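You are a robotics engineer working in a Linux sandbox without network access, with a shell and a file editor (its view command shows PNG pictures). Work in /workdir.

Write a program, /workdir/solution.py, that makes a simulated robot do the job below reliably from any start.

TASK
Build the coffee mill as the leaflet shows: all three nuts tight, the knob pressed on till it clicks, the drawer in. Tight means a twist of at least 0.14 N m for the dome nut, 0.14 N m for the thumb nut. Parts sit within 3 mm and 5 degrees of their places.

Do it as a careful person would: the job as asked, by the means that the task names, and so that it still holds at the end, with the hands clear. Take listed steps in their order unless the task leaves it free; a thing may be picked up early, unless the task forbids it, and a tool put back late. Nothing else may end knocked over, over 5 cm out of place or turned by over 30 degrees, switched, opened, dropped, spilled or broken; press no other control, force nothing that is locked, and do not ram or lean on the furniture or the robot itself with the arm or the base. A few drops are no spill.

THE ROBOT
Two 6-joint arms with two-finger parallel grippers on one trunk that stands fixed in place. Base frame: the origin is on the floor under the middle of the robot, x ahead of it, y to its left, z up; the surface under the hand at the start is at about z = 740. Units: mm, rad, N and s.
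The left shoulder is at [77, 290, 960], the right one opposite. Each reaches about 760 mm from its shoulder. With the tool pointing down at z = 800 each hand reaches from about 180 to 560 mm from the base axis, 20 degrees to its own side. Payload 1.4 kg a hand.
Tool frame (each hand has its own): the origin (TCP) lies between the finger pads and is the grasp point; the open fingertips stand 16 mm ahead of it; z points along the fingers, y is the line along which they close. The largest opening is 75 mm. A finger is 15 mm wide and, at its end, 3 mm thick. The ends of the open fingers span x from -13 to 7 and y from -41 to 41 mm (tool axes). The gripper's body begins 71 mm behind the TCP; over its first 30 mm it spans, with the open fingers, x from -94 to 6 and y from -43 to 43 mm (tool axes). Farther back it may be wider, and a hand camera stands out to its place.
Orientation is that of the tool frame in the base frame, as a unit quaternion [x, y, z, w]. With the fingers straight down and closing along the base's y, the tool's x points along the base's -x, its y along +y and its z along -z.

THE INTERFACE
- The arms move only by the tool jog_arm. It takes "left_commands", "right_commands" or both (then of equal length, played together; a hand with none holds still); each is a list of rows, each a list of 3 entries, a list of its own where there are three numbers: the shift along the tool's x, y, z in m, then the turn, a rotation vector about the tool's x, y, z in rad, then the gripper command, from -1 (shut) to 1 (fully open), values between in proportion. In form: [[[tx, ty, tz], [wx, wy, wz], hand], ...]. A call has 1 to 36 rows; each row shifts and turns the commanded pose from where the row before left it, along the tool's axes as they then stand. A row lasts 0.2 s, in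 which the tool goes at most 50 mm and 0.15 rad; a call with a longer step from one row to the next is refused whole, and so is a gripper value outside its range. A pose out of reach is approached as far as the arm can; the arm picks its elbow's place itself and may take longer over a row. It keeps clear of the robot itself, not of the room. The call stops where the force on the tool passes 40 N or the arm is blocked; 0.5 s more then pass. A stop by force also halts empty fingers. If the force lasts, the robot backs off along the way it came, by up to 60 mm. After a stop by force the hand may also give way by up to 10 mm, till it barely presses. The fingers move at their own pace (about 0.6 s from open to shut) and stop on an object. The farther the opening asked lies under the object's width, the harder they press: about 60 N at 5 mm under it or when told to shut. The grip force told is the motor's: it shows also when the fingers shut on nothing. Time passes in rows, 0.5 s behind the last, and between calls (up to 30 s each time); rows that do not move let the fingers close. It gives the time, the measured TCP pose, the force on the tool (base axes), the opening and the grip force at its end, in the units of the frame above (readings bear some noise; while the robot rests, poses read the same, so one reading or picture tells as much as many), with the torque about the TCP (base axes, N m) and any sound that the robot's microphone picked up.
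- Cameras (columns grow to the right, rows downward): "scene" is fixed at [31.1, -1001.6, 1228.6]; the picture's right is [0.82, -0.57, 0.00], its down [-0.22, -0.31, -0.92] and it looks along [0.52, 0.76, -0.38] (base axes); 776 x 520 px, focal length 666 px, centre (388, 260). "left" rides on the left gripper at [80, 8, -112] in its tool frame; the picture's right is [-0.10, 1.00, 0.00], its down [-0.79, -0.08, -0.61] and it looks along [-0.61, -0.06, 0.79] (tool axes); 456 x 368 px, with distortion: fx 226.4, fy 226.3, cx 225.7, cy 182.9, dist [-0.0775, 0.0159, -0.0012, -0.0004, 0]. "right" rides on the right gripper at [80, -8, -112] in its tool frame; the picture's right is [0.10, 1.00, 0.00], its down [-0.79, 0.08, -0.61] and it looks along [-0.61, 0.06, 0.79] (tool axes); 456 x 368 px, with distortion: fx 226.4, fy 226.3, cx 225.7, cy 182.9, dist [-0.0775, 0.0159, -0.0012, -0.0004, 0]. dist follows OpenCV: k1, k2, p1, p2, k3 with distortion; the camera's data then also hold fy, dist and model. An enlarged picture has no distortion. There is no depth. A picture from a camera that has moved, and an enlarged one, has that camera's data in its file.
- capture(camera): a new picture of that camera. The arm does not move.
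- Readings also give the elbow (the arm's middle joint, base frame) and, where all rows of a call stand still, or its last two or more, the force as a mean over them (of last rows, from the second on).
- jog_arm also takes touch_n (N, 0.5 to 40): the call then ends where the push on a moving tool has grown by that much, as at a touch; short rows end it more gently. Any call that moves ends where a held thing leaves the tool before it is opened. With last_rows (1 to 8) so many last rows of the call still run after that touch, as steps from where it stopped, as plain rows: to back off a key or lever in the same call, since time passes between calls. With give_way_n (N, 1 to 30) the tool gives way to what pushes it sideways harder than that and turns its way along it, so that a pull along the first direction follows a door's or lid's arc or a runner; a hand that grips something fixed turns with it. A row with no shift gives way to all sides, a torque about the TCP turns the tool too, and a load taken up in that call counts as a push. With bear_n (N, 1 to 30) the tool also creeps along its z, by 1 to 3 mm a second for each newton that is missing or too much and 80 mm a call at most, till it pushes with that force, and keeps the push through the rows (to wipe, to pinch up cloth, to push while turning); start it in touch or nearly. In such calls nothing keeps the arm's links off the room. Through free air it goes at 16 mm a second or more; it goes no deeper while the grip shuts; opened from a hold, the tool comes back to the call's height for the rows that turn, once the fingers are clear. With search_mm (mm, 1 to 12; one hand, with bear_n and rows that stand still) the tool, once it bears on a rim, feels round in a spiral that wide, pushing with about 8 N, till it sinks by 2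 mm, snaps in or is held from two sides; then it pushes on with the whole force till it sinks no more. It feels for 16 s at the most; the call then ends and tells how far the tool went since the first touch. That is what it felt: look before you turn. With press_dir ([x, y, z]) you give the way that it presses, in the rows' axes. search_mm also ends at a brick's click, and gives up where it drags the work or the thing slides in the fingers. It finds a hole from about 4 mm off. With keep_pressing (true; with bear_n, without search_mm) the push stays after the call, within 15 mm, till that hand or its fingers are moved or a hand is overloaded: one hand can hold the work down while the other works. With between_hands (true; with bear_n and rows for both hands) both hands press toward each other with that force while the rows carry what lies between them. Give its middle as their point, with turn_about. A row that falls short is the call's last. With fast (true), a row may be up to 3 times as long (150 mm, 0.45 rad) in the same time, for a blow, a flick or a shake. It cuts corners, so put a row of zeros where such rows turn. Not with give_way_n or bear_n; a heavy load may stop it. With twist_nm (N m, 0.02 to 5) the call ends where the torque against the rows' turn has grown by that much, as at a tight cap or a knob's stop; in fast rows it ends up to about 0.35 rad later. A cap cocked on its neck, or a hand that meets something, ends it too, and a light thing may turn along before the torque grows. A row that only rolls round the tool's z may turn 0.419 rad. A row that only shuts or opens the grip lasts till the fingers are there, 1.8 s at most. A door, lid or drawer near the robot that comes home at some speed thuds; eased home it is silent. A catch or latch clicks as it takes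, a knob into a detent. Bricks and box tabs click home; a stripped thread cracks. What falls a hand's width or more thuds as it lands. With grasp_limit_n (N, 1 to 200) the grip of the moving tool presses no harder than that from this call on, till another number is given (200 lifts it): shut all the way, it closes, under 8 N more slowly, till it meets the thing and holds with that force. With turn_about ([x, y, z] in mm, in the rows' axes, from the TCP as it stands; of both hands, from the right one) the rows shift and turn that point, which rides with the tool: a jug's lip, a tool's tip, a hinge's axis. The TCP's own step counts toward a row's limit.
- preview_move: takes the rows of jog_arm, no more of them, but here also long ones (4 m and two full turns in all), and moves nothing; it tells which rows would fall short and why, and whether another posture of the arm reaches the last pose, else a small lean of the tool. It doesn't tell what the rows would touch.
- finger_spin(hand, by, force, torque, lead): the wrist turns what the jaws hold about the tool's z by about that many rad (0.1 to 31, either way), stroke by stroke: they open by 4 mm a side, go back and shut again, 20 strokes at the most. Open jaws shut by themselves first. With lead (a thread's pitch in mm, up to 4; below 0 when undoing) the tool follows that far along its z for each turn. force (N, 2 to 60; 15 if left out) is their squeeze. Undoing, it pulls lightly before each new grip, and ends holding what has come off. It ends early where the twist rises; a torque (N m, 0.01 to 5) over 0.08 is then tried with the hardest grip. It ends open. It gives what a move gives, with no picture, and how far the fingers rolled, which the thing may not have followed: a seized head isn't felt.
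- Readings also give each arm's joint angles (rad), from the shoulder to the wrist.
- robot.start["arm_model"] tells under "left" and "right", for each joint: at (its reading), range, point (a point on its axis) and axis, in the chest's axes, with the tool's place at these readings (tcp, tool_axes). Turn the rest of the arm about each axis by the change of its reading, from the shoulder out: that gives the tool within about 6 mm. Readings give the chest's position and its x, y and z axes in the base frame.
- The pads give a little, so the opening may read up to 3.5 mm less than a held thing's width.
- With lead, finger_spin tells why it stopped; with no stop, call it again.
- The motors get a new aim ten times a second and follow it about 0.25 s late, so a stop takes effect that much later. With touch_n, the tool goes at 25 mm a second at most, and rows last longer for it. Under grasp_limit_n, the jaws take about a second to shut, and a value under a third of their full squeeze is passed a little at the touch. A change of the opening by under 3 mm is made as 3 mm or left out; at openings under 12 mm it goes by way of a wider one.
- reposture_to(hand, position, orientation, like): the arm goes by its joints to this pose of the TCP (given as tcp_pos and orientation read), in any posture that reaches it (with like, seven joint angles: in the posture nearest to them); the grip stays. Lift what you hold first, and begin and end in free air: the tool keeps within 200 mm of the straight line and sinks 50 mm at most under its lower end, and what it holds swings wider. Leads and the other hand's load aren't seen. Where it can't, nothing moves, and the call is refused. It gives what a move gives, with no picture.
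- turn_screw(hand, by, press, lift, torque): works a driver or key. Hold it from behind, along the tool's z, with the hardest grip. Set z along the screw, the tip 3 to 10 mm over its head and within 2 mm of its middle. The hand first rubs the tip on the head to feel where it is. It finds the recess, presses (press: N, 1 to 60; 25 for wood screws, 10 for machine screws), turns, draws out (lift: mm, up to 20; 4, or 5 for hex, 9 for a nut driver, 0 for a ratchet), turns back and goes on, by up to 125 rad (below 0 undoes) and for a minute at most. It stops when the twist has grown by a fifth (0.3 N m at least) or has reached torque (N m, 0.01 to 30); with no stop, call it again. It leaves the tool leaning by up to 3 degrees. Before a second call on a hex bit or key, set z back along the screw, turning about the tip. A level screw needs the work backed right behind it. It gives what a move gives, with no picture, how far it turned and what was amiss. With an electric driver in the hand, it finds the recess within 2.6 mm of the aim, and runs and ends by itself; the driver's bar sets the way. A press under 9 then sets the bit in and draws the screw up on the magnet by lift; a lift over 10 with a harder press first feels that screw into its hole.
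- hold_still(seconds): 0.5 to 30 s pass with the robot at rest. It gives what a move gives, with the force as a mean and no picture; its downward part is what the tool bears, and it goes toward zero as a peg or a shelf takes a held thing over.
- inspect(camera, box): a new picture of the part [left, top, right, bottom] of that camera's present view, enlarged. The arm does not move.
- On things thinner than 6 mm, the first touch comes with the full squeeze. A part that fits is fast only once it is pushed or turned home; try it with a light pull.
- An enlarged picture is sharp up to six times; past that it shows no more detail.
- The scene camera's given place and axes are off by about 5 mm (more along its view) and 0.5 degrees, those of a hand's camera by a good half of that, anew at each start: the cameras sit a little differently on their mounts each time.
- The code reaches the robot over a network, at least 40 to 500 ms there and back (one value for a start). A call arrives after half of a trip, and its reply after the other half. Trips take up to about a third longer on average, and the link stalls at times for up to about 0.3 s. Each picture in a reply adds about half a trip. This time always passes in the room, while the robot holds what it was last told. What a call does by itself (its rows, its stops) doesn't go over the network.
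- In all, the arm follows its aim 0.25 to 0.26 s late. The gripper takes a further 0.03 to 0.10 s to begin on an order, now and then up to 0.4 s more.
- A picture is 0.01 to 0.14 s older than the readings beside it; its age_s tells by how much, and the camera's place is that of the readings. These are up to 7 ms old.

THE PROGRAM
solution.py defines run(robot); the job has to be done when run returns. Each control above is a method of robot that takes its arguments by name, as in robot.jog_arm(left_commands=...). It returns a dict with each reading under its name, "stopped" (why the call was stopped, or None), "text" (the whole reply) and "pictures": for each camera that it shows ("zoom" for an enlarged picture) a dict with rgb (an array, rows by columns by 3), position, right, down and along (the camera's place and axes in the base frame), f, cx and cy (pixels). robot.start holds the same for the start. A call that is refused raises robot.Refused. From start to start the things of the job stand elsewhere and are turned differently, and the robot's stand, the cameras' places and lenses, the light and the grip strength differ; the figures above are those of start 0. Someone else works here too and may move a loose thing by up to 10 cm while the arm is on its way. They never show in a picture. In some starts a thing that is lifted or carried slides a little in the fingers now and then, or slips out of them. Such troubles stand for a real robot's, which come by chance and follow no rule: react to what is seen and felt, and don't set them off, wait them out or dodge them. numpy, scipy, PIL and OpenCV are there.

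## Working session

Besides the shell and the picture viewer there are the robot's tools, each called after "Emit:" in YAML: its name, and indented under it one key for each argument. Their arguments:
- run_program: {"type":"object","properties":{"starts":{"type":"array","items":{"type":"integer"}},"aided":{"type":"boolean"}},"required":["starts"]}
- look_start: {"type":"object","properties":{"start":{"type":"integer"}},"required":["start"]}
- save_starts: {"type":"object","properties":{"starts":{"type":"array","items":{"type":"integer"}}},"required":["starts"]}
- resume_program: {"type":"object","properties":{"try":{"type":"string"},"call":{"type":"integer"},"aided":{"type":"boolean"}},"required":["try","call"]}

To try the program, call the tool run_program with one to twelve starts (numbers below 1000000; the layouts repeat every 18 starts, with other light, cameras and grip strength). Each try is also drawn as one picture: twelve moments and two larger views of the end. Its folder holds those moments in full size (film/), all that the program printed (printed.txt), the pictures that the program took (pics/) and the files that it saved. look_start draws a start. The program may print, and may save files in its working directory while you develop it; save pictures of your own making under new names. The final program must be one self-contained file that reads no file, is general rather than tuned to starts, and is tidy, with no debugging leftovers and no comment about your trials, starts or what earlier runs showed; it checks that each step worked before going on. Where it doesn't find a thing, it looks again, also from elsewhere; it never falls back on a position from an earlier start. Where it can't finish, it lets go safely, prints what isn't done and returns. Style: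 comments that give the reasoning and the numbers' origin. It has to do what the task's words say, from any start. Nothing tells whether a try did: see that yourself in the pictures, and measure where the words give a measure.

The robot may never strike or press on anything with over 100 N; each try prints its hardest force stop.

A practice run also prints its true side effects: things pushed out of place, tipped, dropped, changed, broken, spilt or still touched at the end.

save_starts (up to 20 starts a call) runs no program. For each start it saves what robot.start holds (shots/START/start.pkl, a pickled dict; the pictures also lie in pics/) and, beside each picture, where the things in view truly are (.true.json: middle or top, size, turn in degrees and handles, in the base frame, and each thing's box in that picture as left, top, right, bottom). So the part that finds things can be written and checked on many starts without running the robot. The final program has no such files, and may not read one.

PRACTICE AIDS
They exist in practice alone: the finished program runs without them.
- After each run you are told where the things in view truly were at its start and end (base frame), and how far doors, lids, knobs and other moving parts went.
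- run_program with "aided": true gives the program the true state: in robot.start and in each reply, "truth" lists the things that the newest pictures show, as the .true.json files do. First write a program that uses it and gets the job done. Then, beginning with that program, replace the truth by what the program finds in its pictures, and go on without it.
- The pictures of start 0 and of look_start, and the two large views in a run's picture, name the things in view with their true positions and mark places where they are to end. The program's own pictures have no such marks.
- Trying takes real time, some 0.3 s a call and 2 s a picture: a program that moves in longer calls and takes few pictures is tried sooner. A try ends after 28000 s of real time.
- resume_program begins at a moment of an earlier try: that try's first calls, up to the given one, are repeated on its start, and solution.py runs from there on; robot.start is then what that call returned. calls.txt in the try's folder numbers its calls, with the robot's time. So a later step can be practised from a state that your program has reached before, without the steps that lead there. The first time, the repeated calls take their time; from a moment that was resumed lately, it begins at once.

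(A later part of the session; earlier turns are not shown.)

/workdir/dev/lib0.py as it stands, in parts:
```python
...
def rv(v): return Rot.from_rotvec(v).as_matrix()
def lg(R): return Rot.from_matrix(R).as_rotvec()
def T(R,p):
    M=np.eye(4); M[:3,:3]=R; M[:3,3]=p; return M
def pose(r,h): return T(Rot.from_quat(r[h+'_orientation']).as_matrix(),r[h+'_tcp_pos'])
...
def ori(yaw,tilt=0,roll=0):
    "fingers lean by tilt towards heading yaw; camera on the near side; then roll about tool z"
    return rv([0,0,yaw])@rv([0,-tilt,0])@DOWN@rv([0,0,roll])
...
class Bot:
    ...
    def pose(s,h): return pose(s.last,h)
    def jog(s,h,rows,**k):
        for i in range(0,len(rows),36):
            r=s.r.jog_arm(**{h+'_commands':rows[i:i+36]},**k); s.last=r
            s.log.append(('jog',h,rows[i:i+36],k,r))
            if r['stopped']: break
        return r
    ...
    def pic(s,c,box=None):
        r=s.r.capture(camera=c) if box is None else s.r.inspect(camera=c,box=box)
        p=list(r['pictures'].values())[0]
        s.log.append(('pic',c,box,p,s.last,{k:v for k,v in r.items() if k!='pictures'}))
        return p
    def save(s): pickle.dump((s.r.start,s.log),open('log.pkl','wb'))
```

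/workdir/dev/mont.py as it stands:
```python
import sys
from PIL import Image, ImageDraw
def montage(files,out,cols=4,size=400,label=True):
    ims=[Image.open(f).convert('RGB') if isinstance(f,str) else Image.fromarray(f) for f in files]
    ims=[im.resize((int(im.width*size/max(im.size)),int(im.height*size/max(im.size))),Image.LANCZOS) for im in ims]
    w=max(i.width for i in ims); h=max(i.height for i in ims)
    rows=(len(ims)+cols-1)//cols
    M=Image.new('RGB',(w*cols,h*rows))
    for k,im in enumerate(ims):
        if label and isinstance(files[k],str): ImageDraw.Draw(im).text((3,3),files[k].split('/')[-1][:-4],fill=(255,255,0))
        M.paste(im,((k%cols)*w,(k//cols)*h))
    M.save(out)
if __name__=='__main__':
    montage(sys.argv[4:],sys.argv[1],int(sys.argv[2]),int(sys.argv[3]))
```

```bash
cd /workdir; cat >> dev/lib0.py <<'E'
JI=[0,1,3,4,5,6]
class Kin:
    def __init__(s,start,h):
        m=start['arm_model'][h]
        s.q0=np.array(m['at'])[JI]; s.rng=np.array(m['range'])[JI]
        s.pt=np.array(m['point'])[JI]+[0,0,960]; s.ax=np.array(m['axis'])[JI]; s.ax/=np.linalg.norm(s.ax,axis=1)[:,None]
        s.M=T(Rot.from_matrix(np.array(m['tool_axes']).T).as_matrix(),np.array(m['tcp'])+[0,0,960])
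    def fk(s,q,jac=False):
        A=np.eye(4); ax=[];pt=[]
        for i in range(6):
            ax.append(A[:3,:3]@s.ax[i]); pt.append(A[:3,:3]@s.pt[i]+A[:3,3])
            R=rv(s.ax[i]*(q[i]-s.q0[i])); A=A@T(R,s.pt[i]-R@s.pt[i])
        A=A@s.M
        if not jac: return A
        ax=np.array(ax);pt=np.array(pt)
        return A,np.vstack([np.cross(ax,A[:3,3]-pt).T,ax.T]),ax,pt
    def ik(s,B,q,n=30):
        q=np.array(q,float)
        for i in range(n):
            A,J,_,_=s.fk(q,True)
            e=np.r_[B[:3,3]-A[:3,3],200*lg(B[:3,:3]@A[:3,:3].T)]
            if np.abs(e).max()<0.01: break
            J[3:]*=200
            dq=np.linalg.solve(J.T@J+25*np.eye(6),J.T@e)
            q=np.clip(q+dq*min(1,0.4/np.abs(dq).max()),s.rng[:,0],s.rng[:,1])
        return q,np.abs(e).max()
def joints(r,h): return np.array(r[h+'_joint angles'])[JI]
E
cat > /tmp/a.py <<'E'
import sys; sys.path.insert(0,'/workdir/dev')
from lib0 import *
np.set_printoptions(precision=1,suppress=True,linewidth=200)
st,log=pickle.load(open('runs/004_start0/log.pkl','rb'))
print(np.array(st['arm_model']['left']['tool_axes']).round(3), pose(st,'left')[:3,:3].round(3).tolist())
h='left';K=Kin(st,h); C=pose(st,h); qc=joints(st,h)
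for k,e in enumerate(log):
    for t,w,g in e[2]: C=C@T(rv(w),np.array(t)*1000)
    qc,_=K.ik(C,qc); q=joints(e[4],h)
    print(k,1000*qc,1000*(q-qc),(K.fk(q)-pose(e[4],h))[:3,3])
E
python3 /tmp/a.py
```

```text
[[-1.  0.  0.]
 [ 0.  1. -0.]
 [-0. -0. -1.]] [[-1.0, 0.018, -0.004], [0.018, 1.0, -0.016], [0.004, -0.016, -1.0]]
0 [ 467.3  733.9 1219.1 1188.5 1570.8  -32.9] [  3.7 -21.9  21.9  15.5 -11.8  32.9] [-0.4  0.2  0. ]
1 [ 467.3  733.9 1219.1 1188.5 1570.8  -32.9] [  1.7 -21.9  17.9  14.5 -10.8  11.9] [0.1 0.7 0.2]
2 [ 467.3  733.9 1219.1 1188.5 1570.8  -32.9] [  1.7 -19.9  16.9  14.5 -10.8  11.9] [ 0.1  0.7 -0.5]
3 [ 467.3  733.9 1219.1 1188.5 1570.8  -32.9] [  1.7 -19.9  16.9  14.5 -10.8  11.9] [ 0.   0.7 -0.5]
4 [ 463.9  755.1 1201.5 1174.8 1581.2  -45.4] [  2.1 -27.1  23.5  15.2 -14.2  12.4] [-0.6 -0.  -0.5]
5 [ 466.   761.6 1196.8 1173.8 1585.1  -46. ] [  0.  -31.6  26.2   9.2 -16.1  11. ] [-0.1  0.1 -0.2]
6 [ 467.5  764.4 1195.3 1177.3 1588.2  -43.4] [ -1.5 -34.4  27.7   0.7 -15.2   8.4] [0.  0.5 0. ]
7 [ 466.5  768.5 1188.2 1180.3 1588.2  -44.3] [ -0.5 -30.5  26.8  -0.3 -12.2   9.3] [-0.2  0.4  0. ]
8 [ 465.5  772.6 1181.  1183.3 1588.2  -45.3] [  0.5 -27.6  22.   -3.3 -12.2  10.3] [0.  0.1 0.5]
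9 [ 464.6  776.8 1173.7 1186.4 1588.2  -46.3] [  1.4 -29.8  29.3  -6.4 -12.2  11.3] [-0.2  0.2 -0.3]
10 [ 463.6  781.  1166.4 1189.5 1588.2  -47.2] [  2.4 -29.   22.6  -9.5 -12.2  12.2] [0.1 0.  0.2]
11 [ 462.6  785.2 1159.1 1192.6 1588.2  -48.2] [  3.4 -28.2  22.9 -12.6 -12.2  13.2] [ 0.1 -0.1  0. ]
12 [ 461.7  789.5 1151.6 1195.7 1588.2  -49.2] [  4.3 -25.5  16.4 -10.7 -12.2  14.2] [-0.2  0.1 -0.1]
13 [ 460.7  793.8 1144.2 1198.9 1588.2  -50.1] [  5.3 -22.8  12.8  -9.9 -12.2  15.1] [-0.3 -0.4  0.1]
14 [ 459.8  798.1 1136.7 1202.1 1588.2  -51.1] [  6.2 -21.1  13.3 -10.1 -12.2  16.1] [ 0.  -0.1 -0.1]
15 [ 460.7  793.8 1144.1 1198.9 1588.2  -50.1] [  3.3 -16.8   5.9  -8.9 -12.2  15.1] [ 0.6  0.4 -0.2]
16 [ 461.7  789.5 1151.6 1195.8 1588.2  -49.2] [  4.3 -12.5  -1.6  -5.8 -12.2  14.2] [ 0.2 -0.2 -0.2]
17 [ 462.6  785.3 1159.  1192.7 1588.2  -48.2] [  3.4  -8.3  -9.   -2.7 -12.2  13.2] [ 0.1 -0.2 -0.2]
18 [ 463.6  781.  1166.3 1189.6 1588.2  -47.2] [  0.4  -4.  -16.3   0.4 -12.2  12.2] [ 0.4  0.4 -0.2]
19 [ 464.5  776.8 1173.6 1186.5 1588.2  -46.3] [  1.5   0.2 -14.6   2.5 -12.2  11.3] [-0.1 -0.4 -0.6]
20 [ 465.5  772.7 1180.8 1183.5 1588.2  -45.3] [  0.5   4.3 -18.8   5.5 -12.2  10.3] [-0.  -0.1 -0.5]
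21 [ 466.5  768.5 1188.  1180.4 1588.2  -44.3] [ -0.5   6.5 -20.    9.6 -12.2   9.3] [-0.3  0.2  0.2]
22 [ 467.5  764.4 1195.2 1177.4 1588.2  -43.4] [  0.5  10.6 -22.2  11.6 -12.2   8.4] [-0.  -0.2  0.1]
23 [ 465.5  762.3 1198.7 1175.9 1588.2  -45.3] [  2.5  12.7 -15.7  13.1 -12.2  10.3] [-0.2 -0.5  0.4]
24 [ 463.5  760.3 1202.2 1174.4 1588.2  -47.3] [  2.5  14.7 -19.2  14.6 -12.2  12.3] [-0.  -0.2  0.5]
25 [ 461.5  758.3 1205.6 1173.  1588.2  -49.3] [  2.5  16.7 -15.6  12.  -12.2  14.3] [ 0.2  0.2 -0.1]
26 [ 459.5  756.3 1209.1 1171.5 1588.2  -51.3] [  4.5  18.7 -15.1  13.5 -12.2  16.3] [-0.   0.1 -0.2]
27 [ 457.5  754.3 1212.5 1170.  1588.2  -53.3] [  6.5  20.7 -15.5  13.  -12.2  16.3] [-0.1  0.  -0.4]
28 [ 455.5  752.3 1215.9 1168.6 1588.1  -55.3] [  7.5  22.7 -18.9  14.4 -10.1  15.3] [-0.2  0.3 -0.3]
29 [ 453.5  750.4 1219.2 1167.1 1588.1  -57.3] [  7.5  24.6 -22.2  15.9 -10.1  15.3] [ 0.3  0.3 -0.3]
30 [ 451.5  748.4 1222.6 1165.7 1588.1  -59.3] [  5.5  24.6 -18.6  16.3 -10.1  14.3] [0.4 0.8 0.3]
31 [ 453.5  750.3 1219.3 1167.1 1588.1  -57.3] [  3.5  22.7 -11.3  12.9 -10.1  12.3] [-0.1  0.5  0.1]
32 [ 455.5  752.3 1215.9 1168.6 1588.1  -55.3] [  1.5  20.7  -7.9  11.4 -10.1  10.3] [-0.1  0.5 -0. ]
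33 [ 457.5  754.3 1212.5 1170.  1588.2  -53.3] [  1.5  18.7  -4.5  10.  -10.2   8.3] [-0.3 -0.2 -0. ]
34 [ 459.5  756.3 1209.  1171.5 1588.2  -51.3] [ -0.5  16.7  -1.    8.5 -10.2   6.3] [ 0.   0.5 -0. ]
35 [ 461.5  758.3 1205.6 1173.  1588.2  -49.3] [  1.5  14.7   2.4   7.  -10.2   5.3] [-0.2 -0.3  0.1]
36 [ 463.5  760.3 1202.1 1174.5 1588.2  -47.3] [ -2.5  12.7   5.9   5.5 -10.2   3.3] [-0.1  0.4  0.1]
37 [ 465.5  762.3 1198.5 1176.  1588.2  -45.4] [ -2.5  10.7   7.5   4.  -10.2   1.4] [ 0.3 -0.2  0.5]
38 [ 467.5  764.4 1195.  1177.6 1588.2  -43.4] [ -3.5   8.6  11.    2.4 -10.2  -0.6] [ 0.2 -0.3  0.4]
39 [ 467.5  763.6 1192.3 1181.  1588.2  -43.4] [ -3.5   9.4  13.7  -1.  -10.2  -0.6] [ 0.2 -0.2  0.3]
40 [ 467.5  762.8 1189.7 1184.5 1588.2  -43.3] [ -3.5  10.2  16.3  -2.5 -10.2  -0.7] [-0.2 -0.   0.3]
41 [ 467.5  762.1 1187.  1187.9 1588.2  -43.3] [ -3.5  10.9  19.   -5.9 -10.2  -0.7] [-0.1  0.1  0.1]
42 [ 467.6  761.3 1184.3 1191.4 1588.2  -43.3] [ -3.6  11.7  21.7  -9.4 -10.2  -0.7] [-0.2  0.2 -0. ]
43 [ 467.6  760.6 1181.6 1194.8 1588.2  -43.3] [ -3.6  12.4  21.4 -11.8 -10.2  -0.7] [-0.2  0.3 -0.1]
44 [ 467.6  759.9 1178.8 1198.3 1588.2  -43.2] [ -3.6  13.1  18.2 -15.3 -10.2  -0.8] [-0.1  0.5 -0.3]
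45 [ 467.6  759.2 1175.9 1201.8 1588.2  -43.2] [ -3.6  13.8  20.1 -14.8 -10.2  -0.8] [-0.2  0.6 -0.4]
46 [ 467.6  758.5 1173.1 1205.3 1588.2  -43.2] [ -3.6  14.5  16.9 -13.3 -10.2  -0.8] [ 0.2 -0.1 -0.3]
47 [ 467.6  759.2 1175.9 1201.9 1588.2  -43.2] [ -3.6  13.8  14.1  -7.9 -10.2  -0.8] [-0.1  0.2 -0.4]
48 [ 467.6  759.9 1178.7 1198.4 1588.2  -43.2] [ -3.6  13.1  11.3  -4.4 -10.2  -0.8] [-0.4  0.1 -0.3]
49 [ 467.6  760.6 1181.5 1194.9 1588.2  -43.2] [ -3.6  10.4   8.5  -2.9 -10.2  -0.8] [ 0.  -0.2  0.2]
50 [ 467.6  761.3 1184.3 1191.4 1588.2  -43.3] [ -3.6   9.7   5.7   0.6 -10.2  -0.7] [0.  0.1 0.2]
51 [ 467.5  762.  1187.1 1187.9 1588.2  -43.3] [ -3.5   9.    2.9   2.1 -10.2  -0.7] [0.2 0.1 0.2]
52 [ 467.5  762.7 1189.8 1184.4 1588.2  -43.3] [ -3.5   8.3   0.2   5.6 -10.2  -0.7] [0.2 0.  0.2]
53 [ 467.5  763.5 1192.6 1180.9 1588.2  -43.3] [ -3.5   7.5  -2.6   9.1 -10.2  -0.7] [0.2 0.1 0.3]
54 [ 467.5  764.2 1195.3 1177.5 1588.2  -43.4] [ -3.5   6.8  -5.3  12.5 -10.2  -0.6] [0.2 0.1 0.3]
55 [ 469.2  764.1 1195.6 1177.3 1588.2  -59.1] [ -5.2   6.9  -5.6   7.7 -10.2  14.1] [ 0.  -0.1  0.3]
56 [ 470.9  763.9 1196.  1177.2 1588.2  -74.9] [ -6.9   7.1  -6.    7.8 -10.2  15.9] [0.3 0.4 0.4]
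57 [ 472.6  763.6 1196.5 1176.9 1588.2  -90.7] [ -6.6   7.4  -6.5   8.1 -10.2  17.7] [ 0.1 -0.1  0.4]
58 [ 474.3  763.3 1197.1 1176.7 1588.2 -106.5] [ -8.3   7.7  -7.1   8.3 -10.2  19.5] [ 0.1 -0.   0.4]
59 [ 476.   762.9 1197.8 1176.4 1588.2 -122.3] [ -8.    8.1  -7.8   8.6 -10.2  16.3] [ 0.1 -0.1  0.3]
60 [ 474.3  763.3 1197.1 1176.7 1588.2 -106.6] [ -6.3   7.7  -7.1   8.3 -10.2  -1.4] [0.2 0.1 0.4]
61 [ 472.6  763.6 1196.5 1176.9 1588.2  -90.8] [ -4.6   7.4  -6.5   8.1 -10.2 -15.2] [ 0.2 -0.   0.4]
62 [ 470.9  763.9 1196.  1177.2 1588.2  -75. ] [ -2.9   7.1  -6.    7.8 -10.2 -19. ] [ 0.1 -0.3  0.4]
63 [ 469.2  764.1 1195.6 1177.3 1588.2  -59.2] [ -3.2   6.9  -5.6   7.7 -10.2 -20.8] [ 0.2 -0.1  0.4]
64 [ 467.5  764.2 1195.2 1177.5 1588.2  -43.4] [ -1.5   6.8  -5.2   7.5 -10.2 -19.6] [ 0.3 -0.   0.2]
```

```bash
cd /workdir; cat >> dev/lib0.py <<'E'
class Bot2(Bot):
    def __init__(s,robot):
        super().__init__(robot)
        s.K={h:Kin(robot.start,h) for h in ('left','right')}
        s.C={h:pose(robot.start,h) for h in s.K}; s.qc={h:joints(robot.start,h) for h in s.K}
    def qrows(s,h,q1,step=40,turn=0.14):
        K=s.K[h]; q0=s.qc[h]; n=1
        while True:
            P=[s.C[h]]+[K.fk(q0+(q1-q0)*(i+1)/n) for i in range(n)]
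            D=[np.linalg.inv(a)@b for a,b in zip(P,P[1:])]
            m=max(max(np.linalg.norm(d[:3,3])/step,np.linalg.norm(lg(d[:3,:3]))/turn) for d in D)
            if m<=1: break
            n=max(n+1,int(n*m))
        s.qc[h]=q1; s.C[h]=P[-1]
        return [[(d[:3,3]/1000).tolist(),lg(d[:3,:3]).tolist(),s.g[h]] for d in D]
    def goq(s,h,q1,still=2,**k):
        r=s.jog(h,s.qrows(h,np.array(q1))+[[[0,0,0],[0,0,0],s.g[h]]]*still,**k)
        s.log[-1]+=(s.qc[h].copy(),)
        return r
    def solve(s,h,p,tilt=0,roll=0,side=0):
        b=np.array([60,300 if h=='left' else -300]); d=np.array(p[:2])-b; yaw=np.arctan2(d[1],d[0])
        B=T(ori(yaw,tilt)@rv([side,0,0])@rv([0,0,roll]),p)
        sg=-1 if h=='left' else 1
        return s.K[h].ik(B,[sg*yaw,0.8,1.3,1.0,1.57,0],60)
E
cat > solution.py <<'E'
import sys,os; sys.path.insert(0,'/workdir/dev')
from lib0 import *
def run(robot):
    b=Bot2(robot); rng=np.random.default_rng(1)
    park={'left':np.array([-1.3,0.1,1.6,1.4,1.57,0]),'right':np.array([-1.3,0.1,1.6,1.4,1.57,0])}
    for h in park: b.goq(h,park[h])
    b.pic('scene')
    for x in (0,388):
        for y in (0,260): b.pic('scene',[x,y,x+388,y+260])
    for h,sg in (('left',1),('right',-1)):
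        Q=[]
        while len(Q)<36:
            p=[rng.uniform(280,700 if h=='left' else 540),sg*rng.uniform(-80,450),rng.uniform(900,1000)]
            if h=='left' and p[0]>550 and p[1]<80: continue
            q,e=b.solve(h,p,rng.choice([0,0,0.3,0.7]),rng.uniform(-1.5,1.5)*rng.choice([0.3,1]),rng.uniform(-0.3,0.3))
            K=b.K[h]
            if e<0.1 and np.all(q>K.rng[:,0]+0.08) and np.all(q<K.rng[:,1]-0.08): Q.append(q)
        while Q:
            q=Q.pop(int(np.argmin([np.abs(x-b.qc[h]).sum() for x in Q])))
            r=b.goq(h,q)
            if r['stopped']: print(h,r['stopped'])
            b.pic(h)
        b.goq(h,park[h])
    b.save()
E
```

```text
(no output)
```

Emit:
run_program:
  starts: [16,2]

```text
start 16: the program ran to its end; ended at 187 s after 153 calls; force stops 0; side effects: none; picture: runs/005_start16/film.png
truly, at the start (base frame, mm): mill box middle [577.0, 100.0, 792.0], turned 33.0 degrees; burr spindle middle [483.0, 558.0, 749.0], turned 94.0 degrees; ring burr middle [457.0, 369.0, 756.0], turned 1.0 degrees; mill hopper middle [676.0, 346.0, 771.0], turned -88.0 degrees; hopper lid middle [330.0, 482.0, 748.0], turned 140.0 degrees; spacer sleeve middle [273.0, 278.0, 746.0], turned 26.0 degrees; grind setting ring middle [334.0, 155.0, 744.0], turned 67.0 degrees; mill crank middle [353.0, 345.0, 752.0], turned 75.0 degrees; grounds drawer middle [446.0, -158.0, 760.0], turned 29.0 degrees; thumb nut middle [416.0, 167.0, 746.0], turned 137.0 degrees; thumb nut middle [366.0, 47.0, 746.0], turned 96.0 degrees; dome nut middle [480.0, 262.0, 749.0], turned -174.0 degrees; crank knob middle [300.0, -110.0, 753.0], turned 169.0 degrees
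truly, at the end (base frame, mm): mill box middle [577.0, 100.0, 792.0], turned 33.0 degrees; burr spindle middle [483.0, 558.0, 749.0], turned 94.0 degrees; ring burr middle [457.0, 369.0, 756.0], turned 1.0 degrees; mill hopper middle [676.0, 346.0, 771.0], turned -88.0 degrees; hopper lid middle [330.0, 482.0, 748.0], turned 140.0 degrees; spacer sleeve middle [273.0, 278.0, 746.0], turned 26.0 degrees; grind setting ring middle [334.0, 155.0, 744.0], turned 67.0 degrees; mill crank middle [353.0, 345.0, 752.0], turned 75.0 degrees; grounds drawer middle [446.0, -158.0, 760.0], turned 29.0 degrees; thumb nut middle [416.0, 167.0, 746.0], turned 137.0 degrees; thumb nut middle [366.0, 47.0, 746.0], turned 96.0 degrees; dome nut middle [480.0, 262.0, 749.0], turned -174.0 degrees; crank knob middle [300.0, -110.0, 753.0], turned 169.0 degrees

start 2: the program ran to its end; ended at 208 s after 153 calls; force stops 0; side effects: none; picture: runs/005_start2/film.png
truly, at the start (base frame, mm): mill box middle [601.0, 15.0, 792.0], turned 105.0 degrees; burr spindle middle [350.0, 292.0, 749.0], turned -92.0 degrees; ring burr middle [380.0, -67.0, 756.0], turned -103.0 degrees; mill hopper middle [741.0, 306.0, 771.0], turned 90.0 degrees; hopper lid middle [354.0, 407.0, 748.0], turned -41.0 degrees; spacer sleeve middle [363.0, 238.0, 746.0], turned -30.0 degrees; grind setting ring middle [475.0, 153.0, 744.0], turned -32.0 degrees; mill crank middle [414.0, -347.0, 752.0], turned -112.0 degrees; grounds drawer middle [530.0, -181.0, 760.0], turned -160.0 degrees; thumb nut middle [551.0, 297.0, 746.0], turned -124.0 degrees; thumb nut middle [444.0, -62.0, 746.0], turned -41.0 degrees; dome nut middle [409.0, 188.0, 749.0], turned 125.0 degrees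; crank knob middle [405.0, 85.0, 753.0], turned 123.0 degrees
truly, at the end (base frame, mm): mill box middle [601.0, 15.0, 792.0], turned 105.0 degrees; burr spindle middle [350.0, 292.0, 749.0], turned -92.0 degrees; ring burr middle [380.0, -67.0, 756.0], turned -103.0 degrees; mill hopper middle [741.0, 306.0, 771.0], turned 90.0 degrees; hopper lid middle [354.0, 407.0, 748.0], turned -41.0 degrees; spacer sleeve middle [363.0, 238.0, 746.0], turned -30.0 degrees; grind setting ring middle [475.0, 153.0, 744.0], turned -32.0 degrees; mill crank middle [414.0, -347.0, 752.0], turned -112.0 degrees; grounds drawer middle [530.0, -181.0, 760.0], turned -160.0 degrees; thumb nut middle [551.0, 297.0, 746.0], turned -124.0 degrees; thumb nut middle [444.0, -62.0, 746.0], turned -41.0 degrees; dome nut middle [409.0, 188.0, 749.0], turned 125.0 degrees; crank knob middle [405.0, 85.0, 753.0], turned 123.0 degrees
```

```bash
cd /workdir; ls runs/; python3 dev/mont.py /tmp/m0.png 4 456 runs/005_start16/pics/00[1-2]_*.png $(ls runs/005_start16/pics/*_left.png | sed -n '2~6p') $(ls runs/005_start16/pics/*_right.png | sed -n '2~10p')
```

```text
002_start0
003_start12
003_start16
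003_start7
004_start0
005_start16
005_start2Traceback (most recent call last):
  File "/workdir/dev/mont.py", line 14, in <module>
    montage(sys.argv[4:],sys.argv[1],int(sys.argv[2]),int(sys.argv[3]))
    ~~~~~~~^^^^^^^^^^^^^^^^^^^^^^^^^^^^^^^^^^^^^^^^^^^^^^^^^^^^^^^^^^^^
  File "/workdir/dev/mont.py", line 4, in montage
    ims=[Image.open(f).convert('RGB') if isinstance(f,str) else Image.fromarray(f) for f in files]
         ~~~~~~~~~~^^^
    fp = builtins.open(filename, "rb")
FileNotFoundError: [Errno 2] No such file or directory: 'runs/005_start16/pics/00[1-2]_*.png'
```

View /tmp/m0.png

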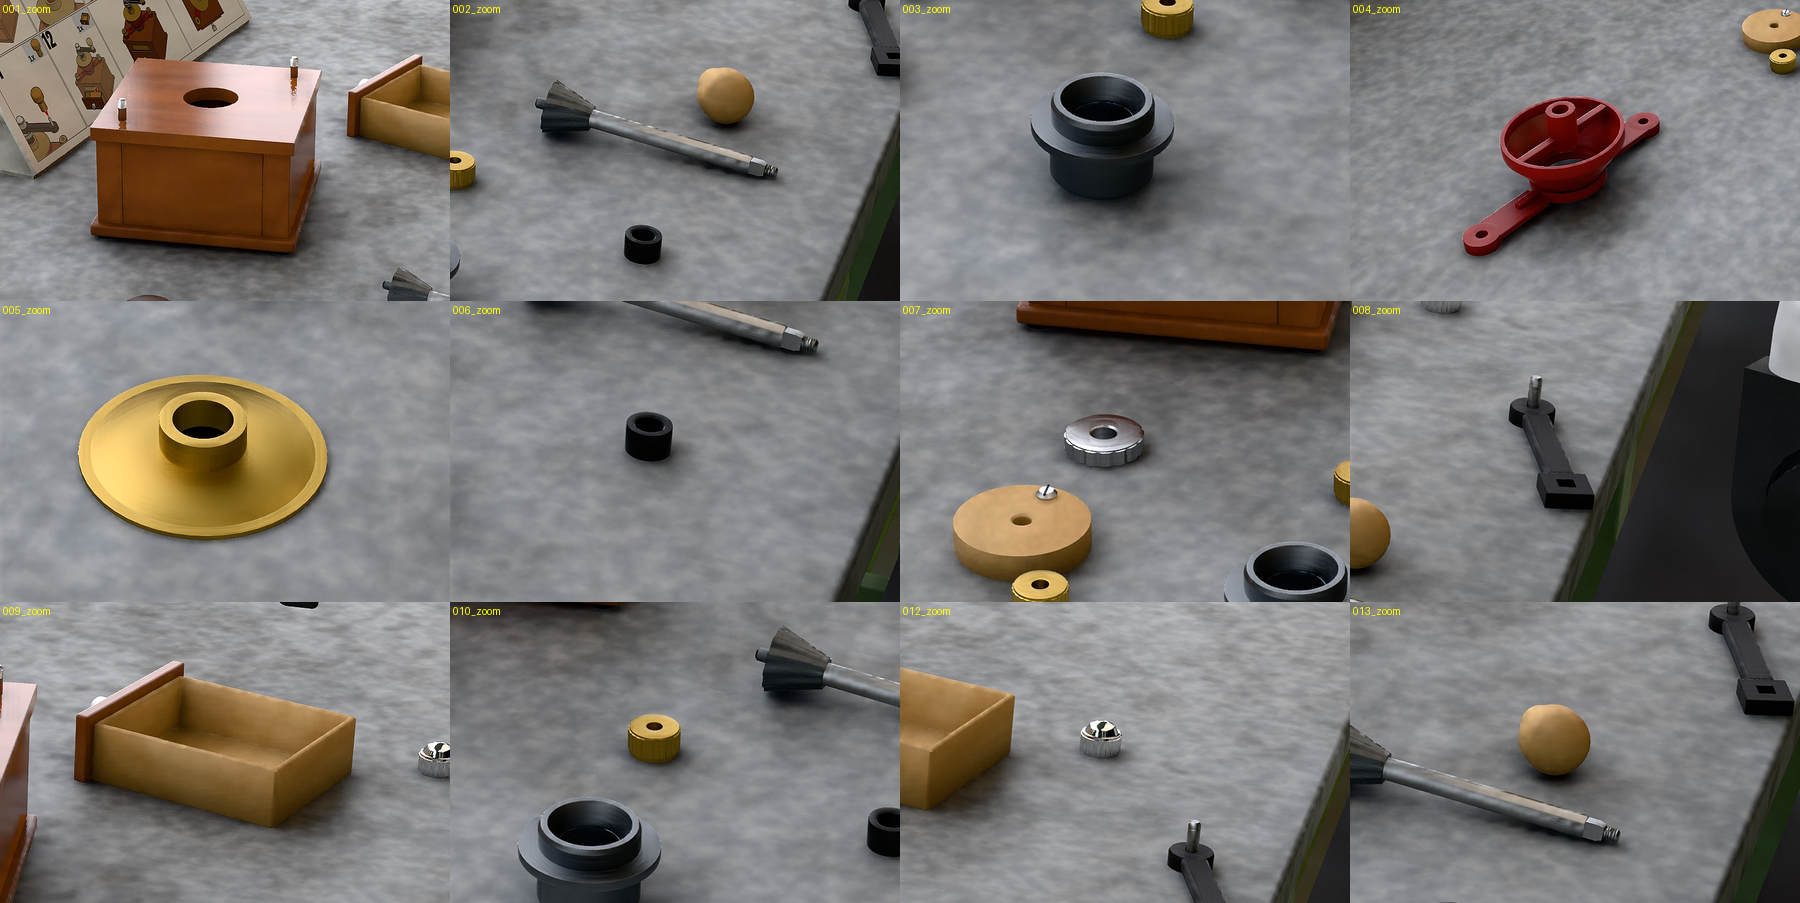

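```bash
cd /workdir; ls runs/005_start16/pics | head -14 | tr '\n' ' '; df -h /workdir | tail -1; python3 dev/mont.py /tmp/m0.png 4 456 $(ls runs/005_start16/pics/*_zoom.png | sed -n '1~3p')  $(ls runs/005_start16/pics/*_left.png | sed -n '2~6p') $(ls runs/005_start16/pics/*_right.png | sed -n '2~10p')
```

```text
000_left.json 000_left.png 000_right.json 000_right.png 000_scene.json 000_scene.png 004_scene.json 004_scene.png 005_zoom.json 005_zoom.png 006_zoom.json 006_zoom.png 007_zoom.json 007_zoom.png /dev/vda        252G  1.6G   80G   2% /
```

View /tmp/m0.png

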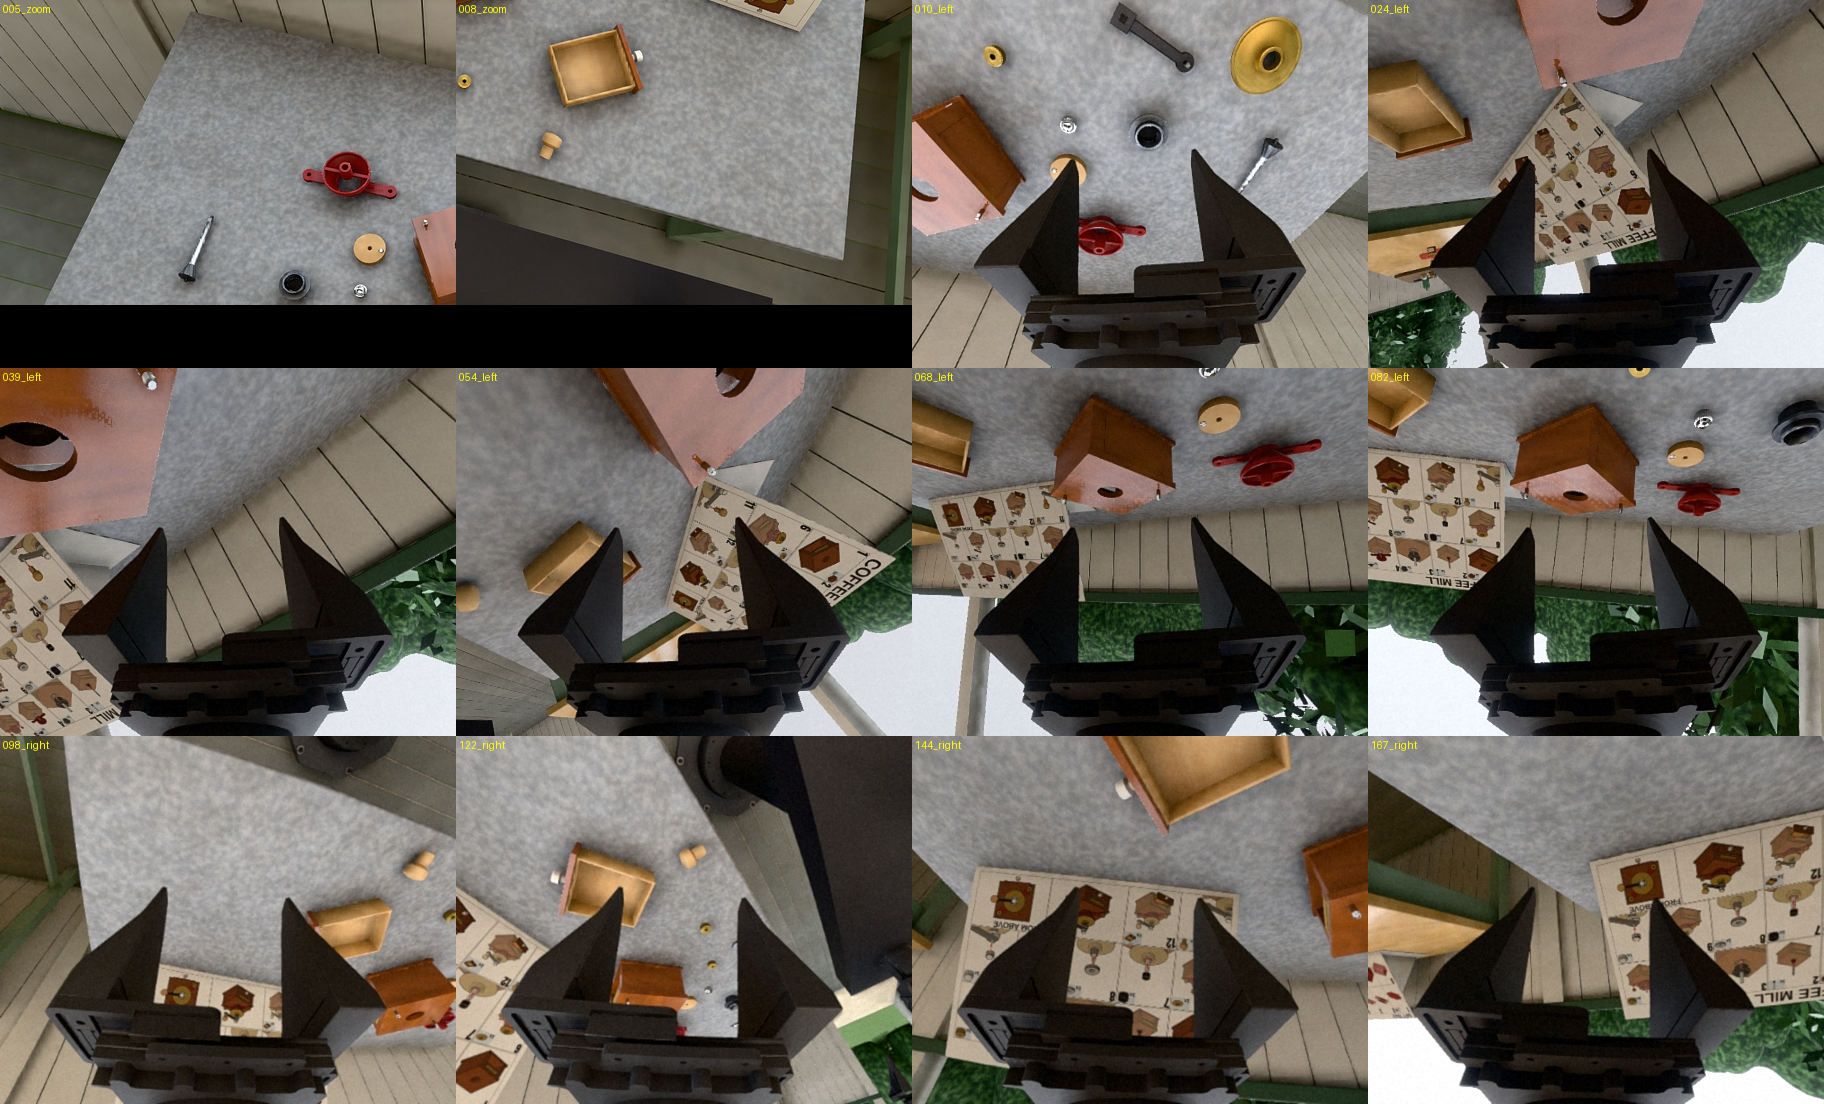

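```bash
cd /workdir; cat > dev/vis0.py <<'E'
import numpy as np, cv2
from lib0 import *
class View:
    def __init__(s,p):
        s.rgb=p['rgb']; s.h,s.w=s.rgb.shape[:2]
        s.T0=T(Rot.from_matrix(np.array([p['right'],p['down'],p['along']]).T).as_matrix(),p['position']); s.T=s.T0.copy()
        s.f=np.array([p['f'],p.get('fy',p['f'])]); s.c=np.array([p['cx'],p['cy']])-0.5; s.d=p.get('dist')
    def proj(s,X,Tc=None):
        Tc=s.T if Tc is None else Tc
        c=(X-Tc[:3,3])@Tc[:3,:3]; z=np.maximum(c[...,2],1e-3); x=np.clip(c[...,0]/z,-1.6,1.6); y=np.clip(c[...,1]/z,-1.6,1.6)
        if s.d is not None:
            k1,k2,p1,p2,k3=s.d; r=x*x+y*y; g=1+r*(k1+r*(k2+r*k3))
            x,y=x*g+2*p1*x*y+p2*(r+2*x*x),y*g+p1*(r+2*y*y)+2*p2*x*y
        return np.stack([x,y],-1)*s.f+s.c
    def rays(s,uv):
        n=(np.asarray(uv,float)-s.c)/s.f
        if s.d is not None: n=cv2.undistortPoints(n.reshape(-1,1,2),np.eye(3),np.array(s.d,float)).reshape(n.shape)
        return np.concatenate([n,np.ones(n.shape[:-1]+(1,))],-1)@s.T[:3,:3].T
    def hit(s,uv,z=740):
        r=s.rays(uv); return s.T[:3,3]+r*((z-s.T[2,3])/r[...,2])[...,None]
PX=1.5; X0,Y0=150,-750; NX,NY=600,1000
G=np.stack(np.broadcast_arrays(X0+PX*np.arange(NX)[:,None],Y0+PX*np.arange(NY)[None],740.),-1)
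def ortho(v,maxd=1e9):
    uv=v.proj(G).astype(np.float32)
    im=cv2.remap(v.rgb,uv[...,0],uv[...,1],cv2.INTER_CUBIC)
    ok=(uv[...,0]>1)&(uv[...,0]<v.w-2)&(uv[...,1]>1)&(uv[...,1]<v.h-2)&(np.linalg.norm(G-v.T[:3,3],axis=-1)<maxd)
    return im,ok
def grain(im,ok):
    f=im.astype(np.float32); g=np.log(f.mean(2)+5); sm=cv2.GaussianBlur(f,(0,0),1.5); sat=(sm.max(2)-sm.min(2))/(sm.max(2)+5)
    ok=ok&(sat<0.2)&(sm.mean(2)>60)
    ok=cv2.erode(ok.astype(np.uint8),np.ones((5,5),np.uint8)).astype(np.float32)
    b=lambda x,s: cv2.GaussianBlur(x*ok,(0,0),s)/(cv2.GaussianBlur(ok,(0,0),s)+1e-4)
    d=(b(g,1.0)-b(g,4))*ok
    d=np.clip(d/(np.sqrt(b(d*d,10))+0.004),-2,2)*ok
    return d,ok
def match(D,OK,v,search,half=16):
    d,ok=grain(*ortho(v,650)); P=[];U=[];S=[]
    m=half+search
    for i in range(m,NX-m,half):
        for j in range(m,NY-m,half):
            if ok[i-half:i+half,j-half:j+half].mean()<0.8: continue
            c=cv2.matchTemplate(D[i-m:i+m,j-m:j+m],d[i-half:i+half,j-half:j+half],cv2.TM_CCOEFF_NORMED)
            _,s,_,(b,a)=cv2.minMaxLoc(c)
            if s<0.4 or min(a,b)==0 or max(a,b)==2*search: continue
            da=(c[a-1,b]-c[a+1,b])/(2*(c[a-1,b]-2*s+c[a+1,b])); db=(c[a,b-1]-c[a,b+1])/(2*(c[a,b-1]-2*s+c[a,b+1]))
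            p=G[i,j]-[PX/2,PX/2,0]
            P.append(p+PX*np.array([a+da-search,b+db-search,0])); U.append(v.proj(p)); S.append(s)
    return np.array(P),np.array(U),np.array(S)
def pnp(v,P,U,scale):
    from scipy.optimize import least_squares
    T0=v.T.copy()
    mk=lambda x:T(rv(x[3:]/200)@T0[:3,:3],T0[:3,3]+x[:3])
    x=np.zeros(6)
    for sc in scale:
        r=least_squares(lambda x:np.r_[(v.proj(P,mk(x))-U).ravel(),x*0.01],x,loss='cauchy',f_scale=sc); x=r.x
    v.T=mk(x); e=np.linalg.norm(v.proj(P)-U,axis=1)
    return e
E
cat > /tmp/a.py <<'E'
import sys; sys.path.insert(0,'/workdir/dev')
from vis0 import *
np.set_printoptions(precision=1,suppress=True,linewidth=200)
run=sys.argv[1]
st,log=pickle.load(open(f'runs/{run}/log.pkl','rb'))
pics=[(k,e) for k,e in enumerate(log) if e[0]=='pic']
M=np.zeros((NX,NY,3),np.uint8);MO=np.zeros((NX,NY),bool)
for k,e in pics[:5]:
    im,ok=ortho(View(e[3])); M[ok]=im[ok]; MO|=ok
D,OK=grain(M,MO)
cv2.imwrite('/tmp/m1.png',np.hstack([M[::-1,::-1,::-1],np.dstack([(128+60*D[::-1,::-1]).astype(np.uint8)]*3)]))
out=[]
for k,e in pics[5:]:
    v=View(e[3]); h=e[1]
    try:
        for se,sc in ((30,(10,3)),(10,(3,1)),(4,(1,)),(3,(0.5,))):
            P,U,S=match(D,OK,v,se); er=pnp(v,P,U,sc)
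    except Exception as ex: print(k,'fail'); continue
    tool=pose(e[4],h); tt=v.T@np.linalg.inv(v.T0)@tool
    if k%3==0: print(k,h,joints(e[4],h),len(P),'%.2f %.2f'%(np.median(S),np.median(er)),'dp',tt[:3,3]-tool[:3,3],'dR',np.degrees(lg(tt[:3,:3]@tool[:3,:3].T)),'tool',np.degrees(lg(tool[:3,:3].T@tt[:3,:3])))
    v.rgb=None
    out.append((h,joints(e[4],h),tool,v,P[er<1.5],U[er<1.5],log[k-1][5],e[4]))
pickle.dump((st,out),open(f'/tmp/{run}.pkl','wb'))
E
time python3 /tmp/a.py 005_start16; python3 /tmp/a.py 005_start2 >/dev/null
```

```text
12 left [0.4 0.5 1.5 1.2 1.3 0.2] 245 0.90 0.12 dp [ 2.7 -3.4 -3. ] dR [-0.6 -0.9 -2.2] tool [ 0.2 -0.4  2.4]
18 left [ 0.   0.5  1.4  0.5  1.4 -0.4] 211 0.91 0.07 dp [ 4.6 -2.5  1.3] dR [ 0.7 -0.4 -2. ] tool [ 0.6 -0.3  2. ]
24 left [0.4 0.7 1.1 1.4 1.7 0.3] 298 0.91 0.10 dp [ 3.3 -3.3 -1.6] dR [-0.5 -0.1 -2.2] tool [ 0.6 -0.4  2.2]
30 left [0.2 0.7 1.1 0.8 1.9 0.1] 260 0.93 0.06 dp [ 3.3 -2.6 -1. ] dR [ 0.8  0.5 -2.4] tool [ 0.9 -0.   2.4]
36 left [-0.1  0.8  0.8  1.3  1.3 -0. ] 266 0.91 0.08 dp [ 3.7 -1.5 -1.9] dR [-0.2 -0.8 -2.1] tool [ 0.7 -0.2  2.1]
42 left [ 1.   0.5  1.2  1.2  1.6 -1. ] 215 0.91 0.12 dp [  1.6 -11.3  -5.5] dR [ 1.   0.1 -2.6] tool [0.7 0.2 2.7]
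48 left [ 0.7  0.1  2.   0.8  1.9 -0.2] 259 0.88 0.13 dp [ 4.2 -4.9 -0.9] dR [ 0.6  0.3 -2.5] tool [ 0.3 -0.3  2.6]
54 left [0.4 0.3 1.8 0.4 1.5 0.2] 164 0.87 0.08 dp [ 2.5 -4.2 -1.9] dR [ 1.  -0.6 -2.5] tool [0.7 0.2 2.7]
60 left [-0.4 -0.2  2.2  0.5  1.7 -0.1] 244 0.92 0.07 dp [ 2.4 -3.2 -0.3] dR [ 0.2 -0.  -2.3] tool [ 1.4 -0.4  1.9]
66 left [ 0.6 -0.2  2.4  0.2  1.7  0.7] 166 0.88 0.11 dp [ 2.1 -1.8 -3.4] dR [ 1.2 -0.7 -2.1] tool [0.3 0.  2.5]
72 left [-0.5 -0.4  2.3  0.5  1.2  0.7] 232 0.90 0.08 dp [ 0.3 -4.6 -2.4] dR [ 0.6 -1.  -2. ] tool [1.3 0.4 1.9]
78 left [0.1 0.7 1.2 1.3 1.8 0.5] 294 0.90 0.10 dp [ 1.4 -2.5 -0.6] dR [-0.9 -0.  -2. ] tool [ 1.  -0.1  1.9]
81 right [-0.4  0.2  1.8  1.1  1.5 -0.5] 225 0.92 0.11 dp [-0.5 -2.3 -5.2] dR [ 0.1  1.6 -0.3] tool [-0.3  1.6  0.4]
87 right [ 0.5 -0.2  2.2  0.4  1.5 -0.2] 200 0.83 0.14 dp [ 4.1 -7.3 -9.2] dR [-1.9  1.  -0.6] tool [ 0.8  2.  -0.1]
93 right [ 0.2  0.2  1.9  0.4  1.8 -0.2] 96 0.85 0.16 dp [ 1.9 -4.8 -7.7] dR [-0.9  1.6 -0.4] tool [ 0.4  1.8 -0.5]
99 right [ 0.4  0.3  1.7  1.2  1.3 -0.8] 167 0.83 0.11 dp [ 1.2 -6.7 -5.7] dR [-1.6  0.8 -0.3] tool [-0.   1.7  0.6]
105 right [0.5 0.3 1.6 1.2 1.6 0.1] 256 0.89 0.11 dp [ 1.8 -7.5 -5.4] dR [-2.   0.5  0.2] tool [ 1.5  1.3 -0.3]
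111 right [ 0.4  0.5  1.4  1.   1.6 -0.5] 180 0.87 0.11 dp [ 1.3 -7.7 -7.1] dR [-1.8  1.2 -0.4] tool [0.2 2.2 0. ]
117 right [0.7 1.  0.6 1.2 1.8 0.1] 195 0.83 0.11 dp [  3.7 -11.   -7.9] dR [-2.2  0.9 -0.3] tool [ 1.5  1.8 -0.4]
123 right [0.4 0.3 1.8 1.1 1.9 0.9] 246 0.90 0.10 dp [  2.1 -10.3  -5.2] dR [-1.5  1.1 -0.2] tool [ 1.8  0.3 -0.3]
129 right [-0.1  0.6  1.1  1.4  1.8  1. ] 157 0.92 0.10 dp [-0.9 -6.2 -4.3] dR [ 0.   1.6 -0.2] tool [ 1.4  0.8 -0.3]
135 right [0.  0.2 2.  0.3 1.3 0.9] 139 0.89 0.12 dp [  2.4  -6.1 -10. ] dR [-0.8  2.  -0.7] tool [2.1 0.4 0.6]
141 right [-0.4  0.   2.2  0.2  1.5  0.2] 110 0.92 0.10 dp [ 1.4 -4.3 -8.9] dR [ 0.5  1.9 -1. ] tool [1.1 1.7 0.8]
147 right [ 1.1  0.   2.1  0.3  1.9 -0.3] 175 0.81 0.14 dp [ 7.3 -9.3 -9.3] dR [-2.8 -0.2 -0.5] tool [ 0.8  2.4 -1.2]
real	1m31.392s
user	1m27.201s
sys	0m5.794s
```

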